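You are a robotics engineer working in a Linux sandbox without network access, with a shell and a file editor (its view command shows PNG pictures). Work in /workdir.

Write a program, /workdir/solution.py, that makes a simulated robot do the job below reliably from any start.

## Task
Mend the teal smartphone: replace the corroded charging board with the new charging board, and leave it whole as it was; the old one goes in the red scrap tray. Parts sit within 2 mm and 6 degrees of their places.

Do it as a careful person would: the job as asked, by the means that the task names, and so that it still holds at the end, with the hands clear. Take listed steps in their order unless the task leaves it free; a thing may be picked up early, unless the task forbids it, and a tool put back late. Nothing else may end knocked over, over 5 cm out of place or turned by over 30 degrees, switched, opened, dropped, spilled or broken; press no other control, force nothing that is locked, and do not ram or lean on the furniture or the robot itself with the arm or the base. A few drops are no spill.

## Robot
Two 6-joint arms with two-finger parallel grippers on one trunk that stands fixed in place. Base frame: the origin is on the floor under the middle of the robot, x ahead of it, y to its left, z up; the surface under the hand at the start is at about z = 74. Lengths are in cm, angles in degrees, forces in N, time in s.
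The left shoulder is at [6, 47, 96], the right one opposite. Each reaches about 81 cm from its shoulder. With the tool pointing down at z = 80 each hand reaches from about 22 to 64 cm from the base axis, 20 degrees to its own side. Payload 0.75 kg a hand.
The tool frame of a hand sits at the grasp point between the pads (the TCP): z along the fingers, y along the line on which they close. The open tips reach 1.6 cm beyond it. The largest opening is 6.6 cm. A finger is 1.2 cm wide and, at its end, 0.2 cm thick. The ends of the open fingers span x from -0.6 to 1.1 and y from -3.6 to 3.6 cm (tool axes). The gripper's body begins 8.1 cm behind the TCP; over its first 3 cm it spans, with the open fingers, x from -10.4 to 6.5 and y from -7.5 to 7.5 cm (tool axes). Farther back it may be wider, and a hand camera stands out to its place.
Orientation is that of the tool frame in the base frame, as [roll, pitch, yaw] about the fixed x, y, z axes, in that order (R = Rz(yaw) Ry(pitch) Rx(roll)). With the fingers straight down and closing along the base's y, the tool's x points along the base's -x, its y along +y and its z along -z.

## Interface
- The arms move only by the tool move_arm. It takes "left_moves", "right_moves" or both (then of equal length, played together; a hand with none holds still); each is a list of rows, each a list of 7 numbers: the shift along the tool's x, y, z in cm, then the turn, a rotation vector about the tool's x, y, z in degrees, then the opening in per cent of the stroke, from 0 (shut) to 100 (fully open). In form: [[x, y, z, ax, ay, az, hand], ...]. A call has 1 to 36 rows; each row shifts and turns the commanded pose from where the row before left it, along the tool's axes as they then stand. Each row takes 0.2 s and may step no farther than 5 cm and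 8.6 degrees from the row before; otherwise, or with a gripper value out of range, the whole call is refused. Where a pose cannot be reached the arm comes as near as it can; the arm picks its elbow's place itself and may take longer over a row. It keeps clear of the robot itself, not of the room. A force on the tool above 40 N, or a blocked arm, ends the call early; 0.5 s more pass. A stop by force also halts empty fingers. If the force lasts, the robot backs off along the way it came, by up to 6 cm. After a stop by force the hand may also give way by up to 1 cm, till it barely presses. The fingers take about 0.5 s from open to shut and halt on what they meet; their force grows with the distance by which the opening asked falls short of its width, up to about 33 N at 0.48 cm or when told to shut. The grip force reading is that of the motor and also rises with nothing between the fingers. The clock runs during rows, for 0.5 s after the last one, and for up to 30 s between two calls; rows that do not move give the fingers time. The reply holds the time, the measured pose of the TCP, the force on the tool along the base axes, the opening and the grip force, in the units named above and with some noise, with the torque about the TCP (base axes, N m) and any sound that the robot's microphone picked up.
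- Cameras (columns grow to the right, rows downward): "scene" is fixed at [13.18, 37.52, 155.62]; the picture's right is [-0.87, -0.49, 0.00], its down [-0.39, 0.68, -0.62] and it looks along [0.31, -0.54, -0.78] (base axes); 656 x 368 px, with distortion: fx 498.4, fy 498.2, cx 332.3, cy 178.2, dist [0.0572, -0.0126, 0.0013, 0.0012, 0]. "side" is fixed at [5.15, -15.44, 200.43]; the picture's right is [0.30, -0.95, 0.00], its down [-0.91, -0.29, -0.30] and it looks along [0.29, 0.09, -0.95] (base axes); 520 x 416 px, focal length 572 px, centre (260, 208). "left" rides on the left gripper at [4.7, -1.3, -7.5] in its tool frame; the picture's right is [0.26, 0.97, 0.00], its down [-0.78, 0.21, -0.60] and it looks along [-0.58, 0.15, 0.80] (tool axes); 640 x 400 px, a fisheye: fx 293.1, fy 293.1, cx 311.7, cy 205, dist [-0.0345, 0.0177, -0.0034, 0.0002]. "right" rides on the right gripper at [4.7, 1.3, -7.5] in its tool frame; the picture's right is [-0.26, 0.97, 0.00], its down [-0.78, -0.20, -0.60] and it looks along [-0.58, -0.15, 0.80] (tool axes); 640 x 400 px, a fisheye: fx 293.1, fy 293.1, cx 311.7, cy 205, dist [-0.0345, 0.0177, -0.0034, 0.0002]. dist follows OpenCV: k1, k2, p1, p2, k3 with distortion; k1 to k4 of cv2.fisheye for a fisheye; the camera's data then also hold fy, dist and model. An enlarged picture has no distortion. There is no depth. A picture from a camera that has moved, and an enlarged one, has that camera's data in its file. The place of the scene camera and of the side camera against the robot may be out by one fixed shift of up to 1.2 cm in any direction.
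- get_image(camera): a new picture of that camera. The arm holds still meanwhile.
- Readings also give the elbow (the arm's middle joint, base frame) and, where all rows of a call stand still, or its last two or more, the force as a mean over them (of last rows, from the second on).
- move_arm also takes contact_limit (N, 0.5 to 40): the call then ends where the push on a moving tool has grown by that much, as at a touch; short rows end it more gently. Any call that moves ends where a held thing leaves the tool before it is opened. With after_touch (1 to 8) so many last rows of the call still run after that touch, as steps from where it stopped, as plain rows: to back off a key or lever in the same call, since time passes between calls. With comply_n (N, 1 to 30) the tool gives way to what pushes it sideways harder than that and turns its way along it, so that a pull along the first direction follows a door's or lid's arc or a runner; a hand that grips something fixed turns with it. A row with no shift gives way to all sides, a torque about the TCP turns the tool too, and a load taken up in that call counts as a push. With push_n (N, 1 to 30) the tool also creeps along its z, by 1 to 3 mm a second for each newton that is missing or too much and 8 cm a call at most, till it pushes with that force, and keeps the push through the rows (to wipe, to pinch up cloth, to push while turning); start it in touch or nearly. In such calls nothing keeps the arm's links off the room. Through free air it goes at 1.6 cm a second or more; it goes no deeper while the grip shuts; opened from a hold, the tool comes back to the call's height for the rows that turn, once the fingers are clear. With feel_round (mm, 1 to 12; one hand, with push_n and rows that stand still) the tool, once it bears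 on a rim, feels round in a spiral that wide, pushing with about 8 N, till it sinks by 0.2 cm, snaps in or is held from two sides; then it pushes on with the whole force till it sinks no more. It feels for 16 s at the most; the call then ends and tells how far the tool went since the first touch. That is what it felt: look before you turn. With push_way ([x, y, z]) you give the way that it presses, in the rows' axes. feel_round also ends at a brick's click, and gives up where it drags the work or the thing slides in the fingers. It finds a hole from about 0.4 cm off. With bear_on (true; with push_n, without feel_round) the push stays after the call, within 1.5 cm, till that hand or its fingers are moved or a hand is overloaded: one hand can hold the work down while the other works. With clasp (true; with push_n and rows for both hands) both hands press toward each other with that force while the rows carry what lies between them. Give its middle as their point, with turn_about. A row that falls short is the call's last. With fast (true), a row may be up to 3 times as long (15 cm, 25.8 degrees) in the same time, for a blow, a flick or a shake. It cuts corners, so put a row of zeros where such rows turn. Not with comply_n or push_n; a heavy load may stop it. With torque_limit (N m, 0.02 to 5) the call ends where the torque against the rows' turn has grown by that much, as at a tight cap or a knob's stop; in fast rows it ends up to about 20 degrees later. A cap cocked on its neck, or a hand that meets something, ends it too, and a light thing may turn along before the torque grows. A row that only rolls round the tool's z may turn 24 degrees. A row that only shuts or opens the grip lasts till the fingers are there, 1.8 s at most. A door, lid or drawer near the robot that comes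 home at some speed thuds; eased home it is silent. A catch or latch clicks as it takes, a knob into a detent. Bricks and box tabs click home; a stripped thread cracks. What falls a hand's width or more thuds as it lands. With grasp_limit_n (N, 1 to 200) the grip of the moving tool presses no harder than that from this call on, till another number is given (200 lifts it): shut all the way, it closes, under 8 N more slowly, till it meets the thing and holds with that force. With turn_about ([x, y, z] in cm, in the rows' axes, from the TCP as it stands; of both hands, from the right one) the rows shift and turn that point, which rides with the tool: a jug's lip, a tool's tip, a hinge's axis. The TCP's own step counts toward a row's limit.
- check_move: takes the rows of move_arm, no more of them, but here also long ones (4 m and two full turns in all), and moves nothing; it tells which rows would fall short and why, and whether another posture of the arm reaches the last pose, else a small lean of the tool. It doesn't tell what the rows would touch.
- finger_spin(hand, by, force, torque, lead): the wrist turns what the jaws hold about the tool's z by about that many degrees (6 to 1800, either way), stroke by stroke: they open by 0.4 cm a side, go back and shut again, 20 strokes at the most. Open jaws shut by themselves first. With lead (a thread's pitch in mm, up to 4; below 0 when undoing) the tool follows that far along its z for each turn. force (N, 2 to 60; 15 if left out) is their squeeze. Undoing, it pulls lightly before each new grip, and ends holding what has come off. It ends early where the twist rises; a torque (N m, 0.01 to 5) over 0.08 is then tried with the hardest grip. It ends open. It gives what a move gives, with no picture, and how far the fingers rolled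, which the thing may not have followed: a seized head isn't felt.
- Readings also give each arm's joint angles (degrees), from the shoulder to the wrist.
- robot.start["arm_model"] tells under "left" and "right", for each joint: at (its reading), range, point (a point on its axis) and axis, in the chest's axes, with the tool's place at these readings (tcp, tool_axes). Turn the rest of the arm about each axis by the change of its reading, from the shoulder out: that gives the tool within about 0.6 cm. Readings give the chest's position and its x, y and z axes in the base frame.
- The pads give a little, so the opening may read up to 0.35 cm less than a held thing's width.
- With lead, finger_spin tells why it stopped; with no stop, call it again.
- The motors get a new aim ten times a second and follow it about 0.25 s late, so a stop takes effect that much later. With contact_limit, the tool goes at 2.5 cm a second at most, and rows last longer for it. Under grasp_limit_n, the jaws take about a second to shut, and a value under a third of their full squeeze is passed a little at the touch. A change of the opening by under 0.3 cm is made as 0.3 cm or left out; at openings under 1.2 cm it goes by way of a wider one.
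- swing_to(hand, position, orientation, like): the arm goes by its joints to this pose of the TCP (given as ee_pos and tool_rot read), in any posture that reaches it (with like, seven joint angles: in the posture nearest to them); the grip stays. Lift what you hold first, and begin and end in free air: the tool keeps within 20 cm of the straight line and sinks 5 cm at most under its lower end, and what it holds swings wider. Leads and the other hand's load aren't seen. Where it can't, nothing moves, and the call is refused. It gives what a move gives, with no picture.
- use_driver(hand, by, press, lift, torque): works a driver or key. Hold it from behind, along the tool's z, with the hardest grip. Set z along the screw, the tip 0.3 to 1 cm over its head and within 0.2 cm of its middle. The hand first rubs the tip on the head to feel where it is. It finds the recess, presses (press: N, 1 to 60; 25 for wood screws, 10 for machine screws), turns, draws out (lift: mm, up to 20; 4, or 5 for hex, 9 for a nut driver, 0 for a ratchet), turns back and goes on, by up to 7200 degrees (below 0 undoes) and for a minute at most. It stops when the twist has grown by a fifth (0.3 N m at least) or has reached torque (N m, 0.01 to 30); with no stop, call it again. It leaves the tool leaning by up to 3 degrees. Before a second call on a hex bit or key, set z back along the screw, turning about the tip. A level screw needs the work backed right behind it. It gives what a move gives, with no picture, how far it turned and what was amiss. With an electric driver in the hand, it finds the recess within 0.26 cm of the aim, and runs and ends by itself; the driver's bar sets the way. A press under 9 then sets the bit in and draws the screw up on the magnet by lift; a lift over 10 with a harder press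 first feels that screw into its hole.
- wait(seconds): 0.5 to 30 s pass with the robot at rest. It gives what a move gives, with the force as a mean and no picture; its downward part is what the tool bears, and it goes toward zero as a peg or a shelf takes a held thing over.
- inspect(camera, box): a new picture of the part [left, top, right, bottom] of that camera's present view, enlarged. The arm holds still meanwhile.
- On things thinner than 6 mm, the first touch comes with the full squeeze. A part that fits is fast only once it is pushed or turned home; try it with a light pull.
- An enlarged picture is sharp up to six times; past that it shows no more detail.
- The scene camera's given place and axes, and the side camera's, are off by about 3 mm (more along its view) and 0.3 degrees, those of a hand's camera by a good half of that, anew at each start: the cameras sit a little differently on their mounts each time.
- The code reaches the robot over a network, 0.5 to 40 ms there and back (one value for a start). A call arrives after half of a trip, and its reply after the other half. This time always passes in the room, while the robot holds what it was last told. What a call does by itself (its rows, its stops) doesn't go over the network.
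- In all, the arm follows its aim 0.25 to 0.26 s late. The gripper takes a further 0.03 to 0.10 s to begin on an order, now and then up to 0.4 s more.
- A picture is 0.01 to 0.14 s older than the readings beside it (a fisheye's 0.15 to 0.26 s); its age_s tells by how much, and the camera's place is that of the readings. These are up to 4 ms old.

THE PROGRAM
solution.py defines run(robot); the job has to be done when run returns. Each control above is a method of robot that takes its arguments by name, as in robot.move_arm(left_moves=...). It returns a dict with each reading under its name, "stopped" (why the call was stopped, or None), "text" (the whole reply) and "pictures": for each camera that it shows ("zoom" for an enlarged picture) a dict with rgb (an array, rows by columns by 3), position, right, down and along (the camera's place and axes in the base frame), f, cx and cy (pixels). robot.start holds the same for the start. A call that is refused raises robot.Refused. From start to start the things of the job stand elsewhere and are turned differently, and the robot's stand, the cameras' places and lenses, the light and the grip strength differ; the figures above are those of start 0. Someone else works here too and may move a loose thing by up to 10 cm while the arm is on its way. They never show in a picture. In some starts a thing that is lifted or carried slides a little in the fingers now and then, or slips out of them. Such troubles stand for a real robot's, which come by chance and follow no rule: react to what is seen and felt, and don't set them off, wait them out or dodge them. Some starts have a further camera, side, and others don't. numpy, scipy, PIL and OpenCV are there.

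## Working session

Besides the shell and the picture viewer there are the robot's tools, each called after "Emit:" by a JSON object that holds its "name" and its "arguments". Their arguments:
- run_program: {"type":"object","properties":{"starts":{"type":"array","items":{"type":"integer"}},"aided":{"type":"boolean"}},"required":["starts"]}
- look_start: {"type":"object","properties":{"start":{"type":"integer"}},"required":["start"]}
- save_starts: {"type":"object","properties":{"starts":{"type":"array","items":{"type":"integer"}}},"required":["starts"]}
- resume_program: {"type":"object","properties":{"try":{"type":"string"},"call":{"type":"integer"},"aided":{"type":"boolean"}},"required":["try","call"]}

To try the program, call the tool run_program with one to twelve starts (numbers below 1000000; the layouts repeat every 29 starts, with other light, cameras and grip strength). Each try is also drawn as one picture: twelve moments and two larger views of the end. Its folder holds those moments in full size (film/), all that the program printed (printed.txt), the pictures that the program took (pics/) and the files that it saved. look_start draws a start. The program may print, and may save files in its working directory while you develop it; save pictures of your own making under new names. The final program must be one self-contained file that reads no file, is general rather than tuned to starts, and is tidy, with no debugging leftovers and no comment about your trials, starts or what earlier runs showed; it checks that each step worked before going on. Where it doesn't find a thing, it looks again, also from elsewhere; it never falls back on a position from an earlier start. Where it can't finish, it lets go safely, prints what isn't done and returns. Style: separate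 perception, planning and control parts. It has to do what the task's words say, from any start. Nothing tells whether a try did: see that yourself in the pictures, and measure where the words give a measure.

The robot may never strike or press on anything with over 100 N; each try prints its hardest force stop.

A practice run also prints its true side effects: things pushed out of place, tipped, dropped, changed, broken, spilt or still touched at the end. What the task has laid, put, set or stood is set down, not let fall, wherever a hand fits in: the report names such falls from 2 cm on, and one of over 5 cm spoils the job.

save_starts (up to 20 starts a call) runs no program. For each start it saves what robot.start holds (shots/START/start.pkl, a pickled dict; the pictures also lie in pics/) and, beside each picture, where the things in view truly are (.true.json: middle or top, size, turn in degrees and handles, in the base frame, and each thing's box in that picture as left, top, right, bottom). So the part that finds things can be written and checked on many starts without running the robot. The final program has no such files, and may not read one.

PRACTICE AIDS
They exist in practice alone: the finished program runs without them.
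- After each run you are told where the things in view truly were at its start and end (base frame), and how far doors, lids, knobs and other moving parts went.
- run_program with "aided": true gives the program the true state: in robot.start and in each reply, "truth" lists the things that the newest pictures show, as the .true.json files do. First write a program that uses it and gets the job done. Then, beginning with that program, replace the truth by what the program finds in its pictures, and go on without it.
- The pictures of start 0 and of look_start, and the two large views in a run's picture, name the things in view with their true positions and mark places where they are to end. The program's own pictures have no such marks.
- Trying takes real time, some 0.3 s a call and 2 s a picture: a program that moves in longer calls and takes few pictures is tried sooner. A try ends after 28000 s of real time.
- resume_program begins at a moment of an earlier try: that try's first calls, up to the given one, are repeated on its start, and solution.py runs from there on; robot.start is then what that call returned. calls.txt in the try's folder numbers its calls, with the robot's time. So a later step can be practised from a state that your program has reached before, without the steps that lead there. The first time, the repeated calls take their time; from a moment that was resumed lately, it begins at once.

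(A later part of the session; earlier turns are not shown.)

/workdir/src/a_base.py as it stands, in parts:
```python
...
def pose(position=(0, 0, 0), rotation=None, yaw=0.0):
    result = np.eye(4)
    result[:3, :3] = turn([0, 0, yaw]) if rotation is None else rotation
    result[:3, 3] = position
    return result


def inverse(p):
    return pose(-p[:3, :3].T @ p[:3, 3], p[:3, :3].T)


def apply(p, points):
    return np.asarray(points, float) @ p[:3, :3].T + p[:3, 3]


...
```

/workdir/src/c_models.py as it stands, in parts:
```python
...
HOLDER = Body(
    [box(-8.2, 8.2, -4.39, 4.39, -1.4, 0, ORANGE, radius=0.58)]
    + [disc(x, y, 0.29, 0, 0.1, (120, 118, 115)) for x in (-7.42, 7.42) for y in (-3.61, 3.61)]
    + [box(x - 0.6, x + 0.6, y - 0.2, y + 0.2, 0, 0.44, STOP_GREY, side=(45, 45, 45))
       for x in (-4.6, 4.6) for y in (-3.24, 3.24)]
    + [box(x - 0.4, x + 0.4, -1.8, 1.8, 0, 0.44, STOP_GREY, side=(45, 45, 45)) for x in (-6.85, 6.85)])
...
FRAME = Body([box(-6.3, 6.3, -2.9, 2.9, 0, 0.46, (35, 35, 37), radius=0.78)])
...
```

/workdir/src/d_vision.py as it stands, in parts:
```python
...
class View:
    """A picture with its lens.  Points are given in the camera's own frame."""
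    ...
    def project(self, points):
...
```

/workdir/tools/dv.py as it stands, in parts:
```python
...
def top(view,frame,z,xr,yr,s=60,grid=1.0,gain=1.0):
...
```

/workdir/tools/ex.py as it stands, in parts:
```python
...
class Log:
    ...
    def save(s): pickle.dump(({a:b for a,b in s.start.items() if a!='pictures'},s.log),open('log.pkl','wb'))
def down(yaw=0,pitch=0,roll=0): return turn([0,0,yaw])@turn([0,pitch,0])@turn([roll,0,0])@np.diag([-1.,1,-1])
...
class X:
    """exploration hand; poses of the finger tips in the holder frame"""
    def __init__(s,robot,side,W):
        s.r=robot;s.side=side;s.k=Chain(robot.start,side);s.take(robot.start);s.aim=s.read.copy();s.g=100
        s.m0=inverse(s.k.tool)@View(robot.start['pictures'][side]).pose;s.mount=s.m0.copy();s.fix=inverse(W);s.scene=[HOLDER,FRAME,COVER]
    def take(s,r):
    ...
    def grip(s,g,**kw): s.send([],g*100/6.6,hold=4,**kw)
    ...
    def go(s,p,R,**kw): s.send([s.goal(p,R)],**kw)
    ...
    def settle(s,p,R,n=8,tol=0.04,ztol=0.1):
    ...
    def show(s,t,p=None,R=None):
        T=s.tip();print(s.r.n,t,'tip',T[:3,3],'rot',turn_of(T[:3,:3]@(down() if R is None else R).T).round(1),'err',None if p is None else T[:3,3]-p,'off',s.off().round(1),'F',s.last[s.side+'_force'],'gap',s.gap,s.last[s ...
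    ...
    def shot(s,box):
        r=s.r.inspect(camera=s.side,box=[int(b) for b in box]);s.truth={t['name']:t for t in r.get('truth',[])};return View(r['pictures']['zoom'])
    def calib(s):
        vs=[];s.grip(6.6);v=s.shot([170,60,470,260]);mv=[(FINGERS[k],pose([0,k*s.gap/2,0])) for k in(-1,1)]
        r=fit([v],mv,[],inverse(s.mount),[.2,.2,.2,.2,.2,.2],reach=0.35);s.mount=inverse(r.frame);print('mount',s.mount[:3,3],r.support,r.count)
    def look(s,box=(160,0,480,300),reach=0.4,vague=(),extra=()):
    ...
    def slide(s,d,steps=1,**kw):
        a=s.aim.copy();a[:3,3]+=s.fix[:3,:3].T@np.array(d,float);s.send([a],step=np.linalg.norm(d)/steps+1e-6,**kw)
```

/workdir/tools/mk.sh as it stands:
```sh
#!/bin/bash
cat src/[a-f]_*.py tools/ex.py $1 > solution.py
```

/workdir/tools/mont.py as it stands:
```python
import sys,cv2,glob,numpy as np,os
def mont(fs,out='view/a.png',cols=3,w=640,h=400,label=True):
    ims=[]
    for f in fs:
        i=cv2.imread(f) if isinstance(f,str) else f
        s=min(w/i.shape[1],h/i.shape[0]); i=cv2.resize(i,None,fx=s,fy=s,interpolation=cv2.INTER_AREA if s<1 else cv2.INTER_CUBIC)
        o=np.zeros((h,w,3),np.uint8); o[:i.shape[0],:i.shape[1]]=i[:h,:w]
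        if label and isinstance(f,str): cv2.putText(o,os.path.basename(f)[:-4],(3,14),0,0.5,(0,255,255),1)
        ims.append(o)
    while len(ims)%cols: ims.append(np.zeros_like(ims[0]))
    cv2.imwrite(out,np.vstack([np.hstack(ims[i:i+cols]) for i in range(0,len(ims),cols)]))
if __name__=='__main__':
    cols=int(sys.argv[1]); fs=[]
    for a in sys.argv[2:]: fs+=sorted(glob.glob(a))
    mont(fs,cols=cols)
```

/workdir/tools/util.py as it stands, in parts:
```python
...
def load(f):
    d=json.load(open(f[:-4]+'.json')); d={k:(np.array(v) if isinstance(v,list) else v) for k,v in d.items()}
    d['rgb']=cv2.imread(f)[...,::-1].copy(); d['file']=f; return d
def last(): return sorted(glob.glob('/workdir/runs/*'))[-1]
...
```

```bash
cd /workdir; d=$(ls -d runs/* | tail -1); cut -c1-200 $d/printed.txt | head -14;  python3 tools/mont.py 4 $(ls $d/pics/*.png | grep -v 000_ | tail -4)
```

```text
mount [ 4.824  1.284 -7.617] 0.9914529914529915 468
5 look 0.85 900 change [ 0.196 -0.038 -0.051 -2.129 -1.042 -1.641]
7 look 0.93 900 change [-0.107  0.19  -0.064 -0.003  0.145  0.143]
15 settle 7 tip [0.021 0.124 2.531] rot [ 0.2 -0.2 -0.1] err [0.021 0.124 0.031] off [-0.1 -0.5  0.5  0.7 -0.1 -0.6] F [4.5, 4.0, -0.3] gap 6.59 0.0
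16 look 0.95 856 change [-0.026  0.054 -0.    -0.024  0.137  0.105]
24 settle 7 tip [-0.126 -0.165  1.453] rot [-0.1  0.3 -0. ] err [-0.126 -0.165 -0.247] off [ 0.1 -0.5  0.   0.7  0.1  0. ] F [-8.8, -7.1, -0.7] gap 6.59 0.0
25 look 0.93 814 change [-0.015  0.048 -0.039  0.097 -0.034  0.036]
28 settle 3 tip [ 0.007 -0.04   0.661] rot [-0.1  0.  -0.1] err [ 0.007 -0.04  -0.089] off [ 0.2  0.4 -0.1  0.7 -0.3 -0.2] F [-8.8, -6.6, 4.7] gap 6.59 0.1
29 look 0.94 786 change [-0.006  0.008  0.153 -0.048  0.055 -0.052]
30 grip tip [ 0.021 -0.043  0.795] rot [-0.1  0.1 -0.1] err None off [ 0.3  0.3 -0.   0.7 -0.3 -0.2] F [-8.3, -8.8, 5.7] gap 5.7 32.8
31 look 0.94 727 change [-0.015  0.023 -0.119  0.041 -0.007  0.065]
32 lift tip [-0.005 -0.032  0.686] rot [-0.2  0.1 -0.1] err None off [ 0.2 -0.2 -0.   0.8  0.2 -0.3] F [-10.0, -7.5, 1.1] gap 5.7 32.8
33 lift tip [-0.007 -0.031  0.697] rot [-0.2  0.2 -0.1] err None off [ 0.2 -0.7  0.   0.7  0.6 -0.2] F [3.5, -0.1, -4.8] gap 5.7 32.9
  !! None ['heard: pop']
```

View /workdir/view/a.png

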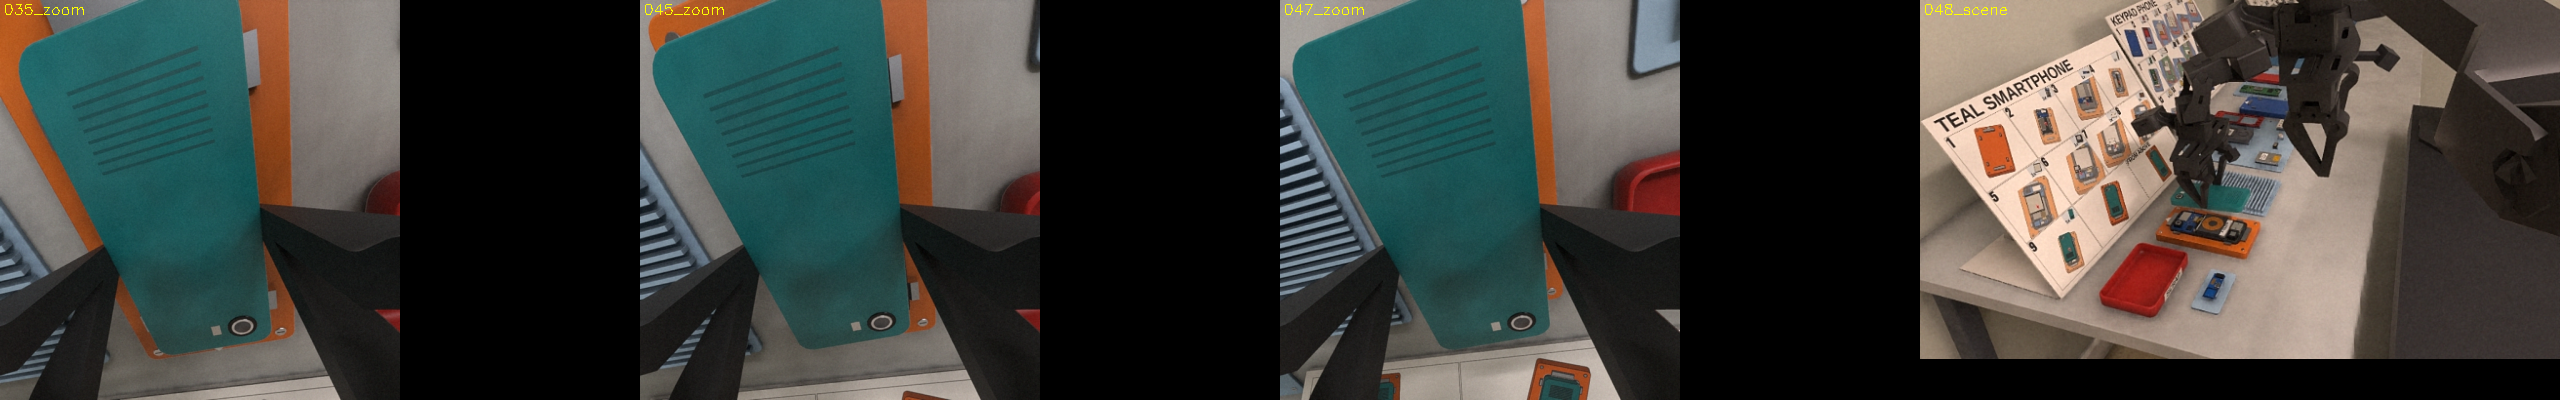

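```bash
cd /workdir; d=$(ls -d runs/* | tail -1); cut -c1-200 $d/printed.txt | sed -n 14,21p; cat >> tools/ex.py <<'E'
def tr(h,names=None):
    for n,t in h.truth.items():
        if n in('white battery','square loudspeaker','charging coil','amber link cable','connector guard','corroded charging board','teal back cover','new charging board','smartphone frame') and (names is None or any(k in n for k in names)): print('   T',n,np.array(t['centre'])-h.W[:3,3],t['size'],t['yaw'],t['tilt'],np.array(t['foot_top_z'])-75.4)
def at(h,P,half):
    v=h.wide;u=v.project(apply(inverse(h.fix@h.read@h.mount),np.array([P],float)))[0]
    x=np.clip(u[0],half,640-half);y=np.clip(u[1],half,400-half);return [x-half,y-half,x+half,y+half]
def survey(h,pts,poses=None,half=60):
    for p,R in poses or (([-1,0,6],down(0,12)),([-3,0,5],down(-50,0)),([-3,0,5],down(50,0)),([-5,0,4],down(0,-10))):
        h.go(p,R,hold=2);h.look(box=at(h,[-1,0,0.5],140),reach=0.8,extra=[at(h,P,half) for P in pts])
def pick(h,p,R,opening,above=1.3,force=None,pull=6):
    p=np.array(p,float);h.grip(opening)
    h.go(p+[0,0,3],R,hold=2);h.look()
    h.settle(p+[0,0,above],R);h.look()
    h.settle(p+[0,0,0.6*above],R,n=3);h.settle(p,R,n=5);h.look(extra=[(240,70,400,230)]);h.show('down',p,R)
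    h.grip(0,**({} if force is None else dict(grasp_limit_n=force)));h.show('grip',p,R);h.look(extra=[(240,70,400,230)])
    for i in range(pull):
        h.slide([0,0,0.5]);h.show('lift')
    h.shot((240,70,400,230))
def drop(h,p,R,opening):
    p=np.array(p,float)
    h.go(p+[0,0,4],R);h.settle(p+[0,0,1],R,n=3);h.settle(p+[0,0,0],R,n=4);h.slide([0,0,-0.4]);h.show('set')
    h.grip(opening);h.shot((200,30,440,270));h.slide([0,0,4]);h.shot((200,0,440,240))
E
sed -i 's/s.fix=inverse(W);/s.fix=inverse(W);s.W=W;s.wide=View(robot.start["pictures"][side]);/' tools/ex.py
cat > /tmp/e1.py <<'E'
def run(robot):
    robot=Log(robot)
    h=X(robot,'right',pose([48.8,-14.5,75.4]))
    h.go([-16,-8,8],down(0,10));h.calib()
    h.go([-1,0,8],down(),hold=2);h.look(reach=2)
    h.go([0,0,4],down(),hold=2);h.look()
    h.settle([0,0,2.5],down());h.look()
    h.settle([0,0,1.7],down());h.look()
    h.settle([0,0,0.75],down());h.look()
    h.grip(0);h.show('grip');h.look()
    for i in range(8):
        h.slide([0,0,0.5]);h.show('lift')
    h.scene=[HOLDER,FRAME]
    h.slide([0,0,2])
    drop(h,[-16,-10,-1.1],down(),6.6);tr(h)
    h.slide([0,0,4])
    survey(h,[[-5,0,0.8],[-1,0,0.8],[4,0,0.8]]);tr(h)
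    robot.save()
    pickle.dump({k:v for k,v in h.__dict__.items() if k not in('r','scene','k','wide')},open('h.pkl','wb'))
E
tools/mk.sh /tmp/e1.py
```

```text
  !! None ['heard: pop']
34 lift tip [-0.086 -0.059  0.878] rot [-0.4  0.4 -0.1] err None off [ 0.2 -1.1  0.1  0.8  0.7 -0.3] F [-2.4, -2.8, -6.4] gap 5.7 32.7
35 lift tip [-0.31  -0.189  1.045] rot [-0.8  1.1 -0.1] err None off [ 0.1 -1.5  0.2  0.7  0.2 -0.3] F [1.3, 0.4, -5.9] gap 5.7 32.8
36 lift tip [-0.479 -0.179  1.085] rot [-1.   1.4 -0.1] err None off [ 0.  -1.9  0.   0.7  0.4 -0.4] F [1.2, 0.8, -9.9] gap 5.7 32.9
37 lift tip [-0.453 -0.21   1.357] rot [-1.   1.4 -0.1] err None off [ 0.1 -2.1 -0.   0.7  0.6 -0.3] F [7.6, 4.5, -14.3] gap 5.7 33.1
38 lift tip [-0.438 -0.24   1.658] rot [-1.   1.4 -0.1] err None off [ 0.1 -2.3 -0.2  0.7  0.9 -0.3] F [6.5, 3.4, -14.3] gap 5.7 33.0
39 lift tip [-0.605 -0.335  2.474] rot [-1.3  1.9 -0.1] err None off [ 0.1 -2.  -0.1  0.6 -0.  -0.3] F [0.7, 0.5, -7.4] gap 5.7 33.1
40 look 0.19 832 change [-0.365 -0.046 -0.075 -1.24  -0.886 -0.164]
```

Emit:
{"name": "run_program", "arguments": {"starts": [8], "aided": true}}

```text
start 8: the program ran to its end; ended at 57 s after 79 calls; force stops 0; side effects: none; picture: runs/010_start8/film.png
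truly, at the start (base frame, cm): new charging board middle [43.0, -2.0, 75.3], turned -90.0 degrees; smartphone frame middle [48.8, -14.5, 76.0], turned -90.0 degrees; teal back cover middle [48.8, -14.5, 76.3], turned -90.0 degrees; scrap top [53.5, -0.5, 74.4], turned -90.0 degrees; display module middle [45.5, -41.2, 75.3], turned -90.0 degrees; round loudspeaker middle [56.0, -41.2, 75.4], turned -90.0 degrees; earpiece capsule middle [45.5, -47.3, 75.3], turned -90.0 degrees; white torch lamp middle [45.5, -52.0, 75.4], turned -90.0 degrees; grey chassis middle [58.0, -49.0, 75.7], turned -90.0 degrees; rubber keypad middle [45.5, -58.0, 75.4], turned -90.0 degrees; front housing middle [58.0, -58.0, 75.6], turned -90.0 degrees; smartphone leaflet middle [72.3, -15.0, 87.3], turned -93.0 degrees; red scrap tray middle [53.5, -0.5, 75.1], turned -90.0 degrees
truly, at the end (base frame, cm): new charging board middle [43.0, -2.0, 75.3], turned -90.0 degrees; white battery middle [47.9, -14.5, 76.0], turned -90.0 degrees; square loudspeaker middle [43.8, -13.0, 76.2], turned -90.0 degrees; charging coil middle [48.0, -14.6, 76.2], turned -90.0 degrees; smartphone frame middle [48.8, -14.5, 76.0], turned -90.0 degrees; amber link cable middle [47.8, -15.3, 75.9], turned -90.0 degrees; connector guard middle [43.8, -15.1, 76.4], turned -90.0 degrees; teal back cover middle [33.0, -24.7, 74.5], turned -89.0 degrees; corroded charging board middle [43.8, -14.5, 75.9], turned -90.0 degrees; scrap top [53.5, -0.5, 74.4], turned -90.0 degrees; red scrap tray middle [53.5, -0.5, 75.1], turned -90.0 degrees; display module middle [45.5, -41.2, 75.3], turned -90.0 degrees; smartphone leaflet middle [72.3, -15.0, 87.3], turned -93.0 degrees; round loudspeaker middle [56.0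, -41.2, 75.4], turned -90.0 degrees; earpiece capsule middle [45.5, -47.3, 75.3], turned -90.0 degrees; grey chassis middle [58.0, -49.0, 75.7], turned -90.0 degrees
16  0.003  0.006  0.012 -0.113 -0.015]
37 lift tip [0.027 0.029 0.822] rot [-0.1 -0.1 -0.1] err None off [-0.  -1.   0.4  0.7  0.  -0.2] F [18.8, 13.4, -1.4] gap 5.7 33.2
38 lift tip [-0.03  -0.053  0.816] rot [-0.2  0.1 -0.2] err None off [-0.  -1.5  0.2  0.7  0.4 -0.1] F [10.1, 7.7, -6.4] gap 5.7 33.2
39 lift tip [-0.072 -0.07   0.946] rot [-0.3  0.1 -0.3] err None off [-0.1 -1.8  0.   0.8  0.8 -0.3] F [5.8, 4.3, -8.5] gap 5.7 33.1
40 lift tip [-0.352 -0.236  1.204] rot [-0.7  0.9 -0.2] err None off [-0.  -2.  -0.   0.6  0.3 -0.1] F [4.2, 2.9, -8.5] gap 5.7 33.0
41 lift tip [-0.404 -0.309  1.518] rot [-0.9  1.1 -0.2] err None off [-0.  -2.2 -0.   0.7  0.2 -0.1] F [-1.8, -1.1, -8.8] gap 5.7 33.1
42 lift tip [-0.446 -0.317  1.919] rot [-1.   1.3 -0.2] err None off [-0.1 -2.4  0.   0.7  0.  -0.1] F [-2.6, -2.3, -8.4] gap 5.7 32.7
43 lift tip [-0.389 -0.261  2.597] rot [-0.9  1.1 -0.2] err None off [-0.1 -2.1 -0.   0.7  0.1 -0.2] F [2.6, 2.6, -9.1] gap 5.7 33.2
44 lift tip [-0.471 -0.288  2.988] rot [-1.   1.3 -0.2] err None off [-0.1 -2.2 -0.1  0.7  0.  -0.1] F [-3.5, -0.8, -9.0] gap 5.7 33.4
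49 settle 2 tip [-16.031 -10.     -0.066] rot [ 0.1 -0.3  0.1] err [-0.031 -0.     0.034] off [ 0.3  0.9 -0.   1.3  0.4 -0.8] F [4.0, 0.9, 5.6] gap 5.7 33.1
53 settle 3 tip [-15.973  -9.94   -1.036] rot [ 0.  -0.   0.1] err [0.027 0.06  0.064] off [-0.1  1.  -0.4  1.1 -0.3 -0.9] F [-12.3, -9.3, 11.8] gap 5.7 32.7
54 set tip [-15.942  -9.933  -1.086] rot [ 0.  -0.   0.2] err None off [-0.1  1.5 -0.4  1.1 -0.9 -0.8] F [-13.6, -8.1, 19.5] gap 5.73 32.8
   T new charging board [-5.8 12.5 -0.1] [5.0, 1.8, 0.5] -90.0 0 [-0.3  0.2]
   T smartphone frame [0.  0.  0.6] [5.8, 12.6, 1.1] -90.0 0 [0.  1.1]
   T teal back cover [-15.8 -10.2  -0.9] [5.8, 12.6, 1.0] -89.0 0 [-1.4 -0.5]
61 look 0.85 900 change [ 0.069 -0.278 -0.04  -0.867 -0.109 -0.405]
66 look 0.81 900 change [-0.036  0.191  0.004  0.081  0.131  0.482]
71 look 0.66 900 change [ 0.115 -0.091  0.034  0.887 -0.196 -0.1  ]
76 look 0.79 900 change [-0.009  0.117  0.131  0.459  0.046  0.289]
   T new charging board [-5.8 12.5 -0.1] [5.0, 1.8, 0.5] -90.0 0 [-0.3  0.2]
   T white battery [-0.9  0.   0.6] [4.4, 5.6, 0.5] -90.0 0 [0.4 0.9]
   T charging coil [-0.8 -0.1  0.8] [5.0, 4.0, 0.6] -90.0 0 [0.6 1.1]
   T smartphone frame [0.  0.  0.6] [5.8, 12.6, 1.1] -90.0 0 [0.  1.1]
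   T amber link cable [-1.  -0.8  0.5] [1.4, 7.9, 0.5] -90.0 0 [0.3 0.8]
   T teal back cover [-15.8 -10.2  -0.9] [5.8, 12.6, 1.0] -89.0 0 [-1.4 -0.5]
```

```bash
cd /workdir; python3 - <<E
import sys; sys.path.insert(0,'tools')
from util import *
d=last()
fs=sorted(glob.glob(d+'/pics/*zoom.png'))[-16:]; print([os.path.basename(f)[:3] for f in fs])
g=lambda f:(255*(cv2.imread(f)/255.)**0.7).astype(np.uint8)
mont([g(fs[i]) for i in (0,1,3,5,6,9)],cols=3,w=640,h=640)
E
```

```text
['069', '070', '071', '072', '075', '076', '077', '078', '080', '081', '082', '083', '086', '087', '088', '089']
```

View /workdir/view/a.png

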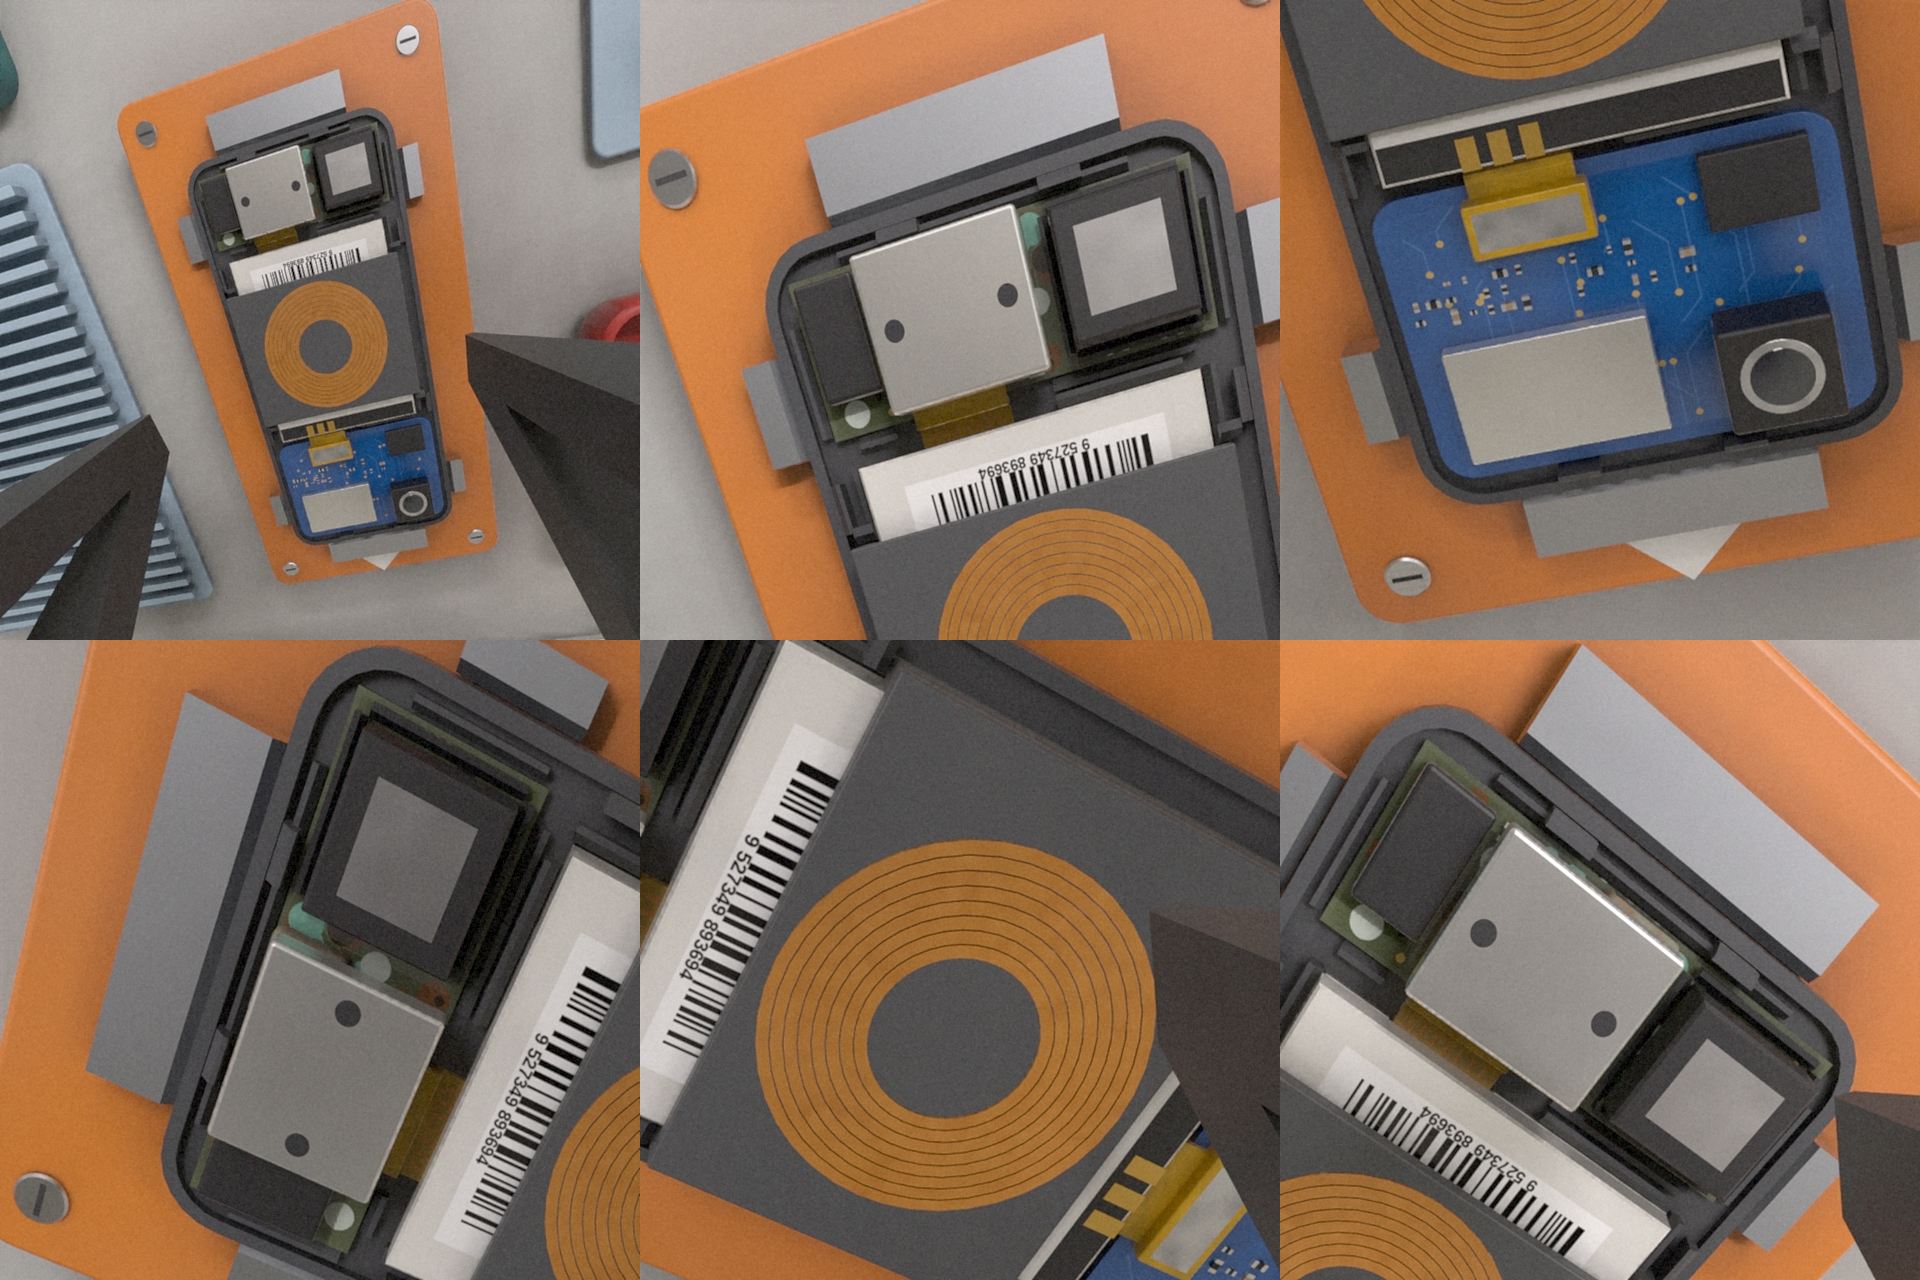

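```bash
cd /workdir; cat >> tools/dv.py <<'E'
def shots(d):
    st,log=pickle.load(open(d+'/log.pkl','rb'))
    fs=sorted(glob.glob(d+'/pics/*zoom.png'));n=sum(1 for l in log if l[0]=='inspect');fs=fs[len(fs)-n:];out=[];k=0
    for i,(nm,a,r) in enumerate(log):
        if nm=='inspect':
            o=dict(file=fs[k],truth={t['name']:t for t in r.get('truth',[])},cam=a['camera']);k+=1
            if i+1<len(log) and log[i+1][0]=='note': o.update(log[i+1][1])
            out.append(o)
    return out
E
cat > /tmp/a.py <<'E'
exec(open('tools/dv.py').read())
S=shots('runs/010_start8')[-16:]
for s in S:
    for n,t in s['truth'].items():
        if n in('square loudspeaker','connector guard','corroded charging board') and s is S[1]: print(t)
V=[View(load(s['file'])) for s in S]
a=top(V[0],S[0]['frame'],0.9,(-7.5,7.5),(-3.6,3.6),100,gain=1.8)
b=np.hstack([top(V[i],S[i]['frame'],1.0,(-7,-2),(-3.4,3.4),100,gain=2.2) for i in(1,5,13)])
cv2.imwrite('view/a.png',np.vstack([a,b]))
E
python3 /tmp/a.py
```

```text
{'name': 'square loudspeaker', 'centre': [43.8, -13.0, 76.2], 'size': [1.5, 1.4, 0.7], 'yaw': -90.0, 'tilt': 0, 'foot_top_z': [75.8, 76.5]}
{'name': 'connector guard', 'centre': [43.8, -15.1, 76.4], 'size': [2.0, 1.7, 0.4], 'yaw': -90.0, 'tilt': 0, 'foot_top_z': [76.2, 76.6]}
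{'name': 'corroded charging board', 'centre': [43.8, -14.5, 75.9], 'size': [5.0, 1.8, 0.5], 'yaw': -90.0, 'tilt': 0, 'foot_top_z': [75.7, 76.2]}
```

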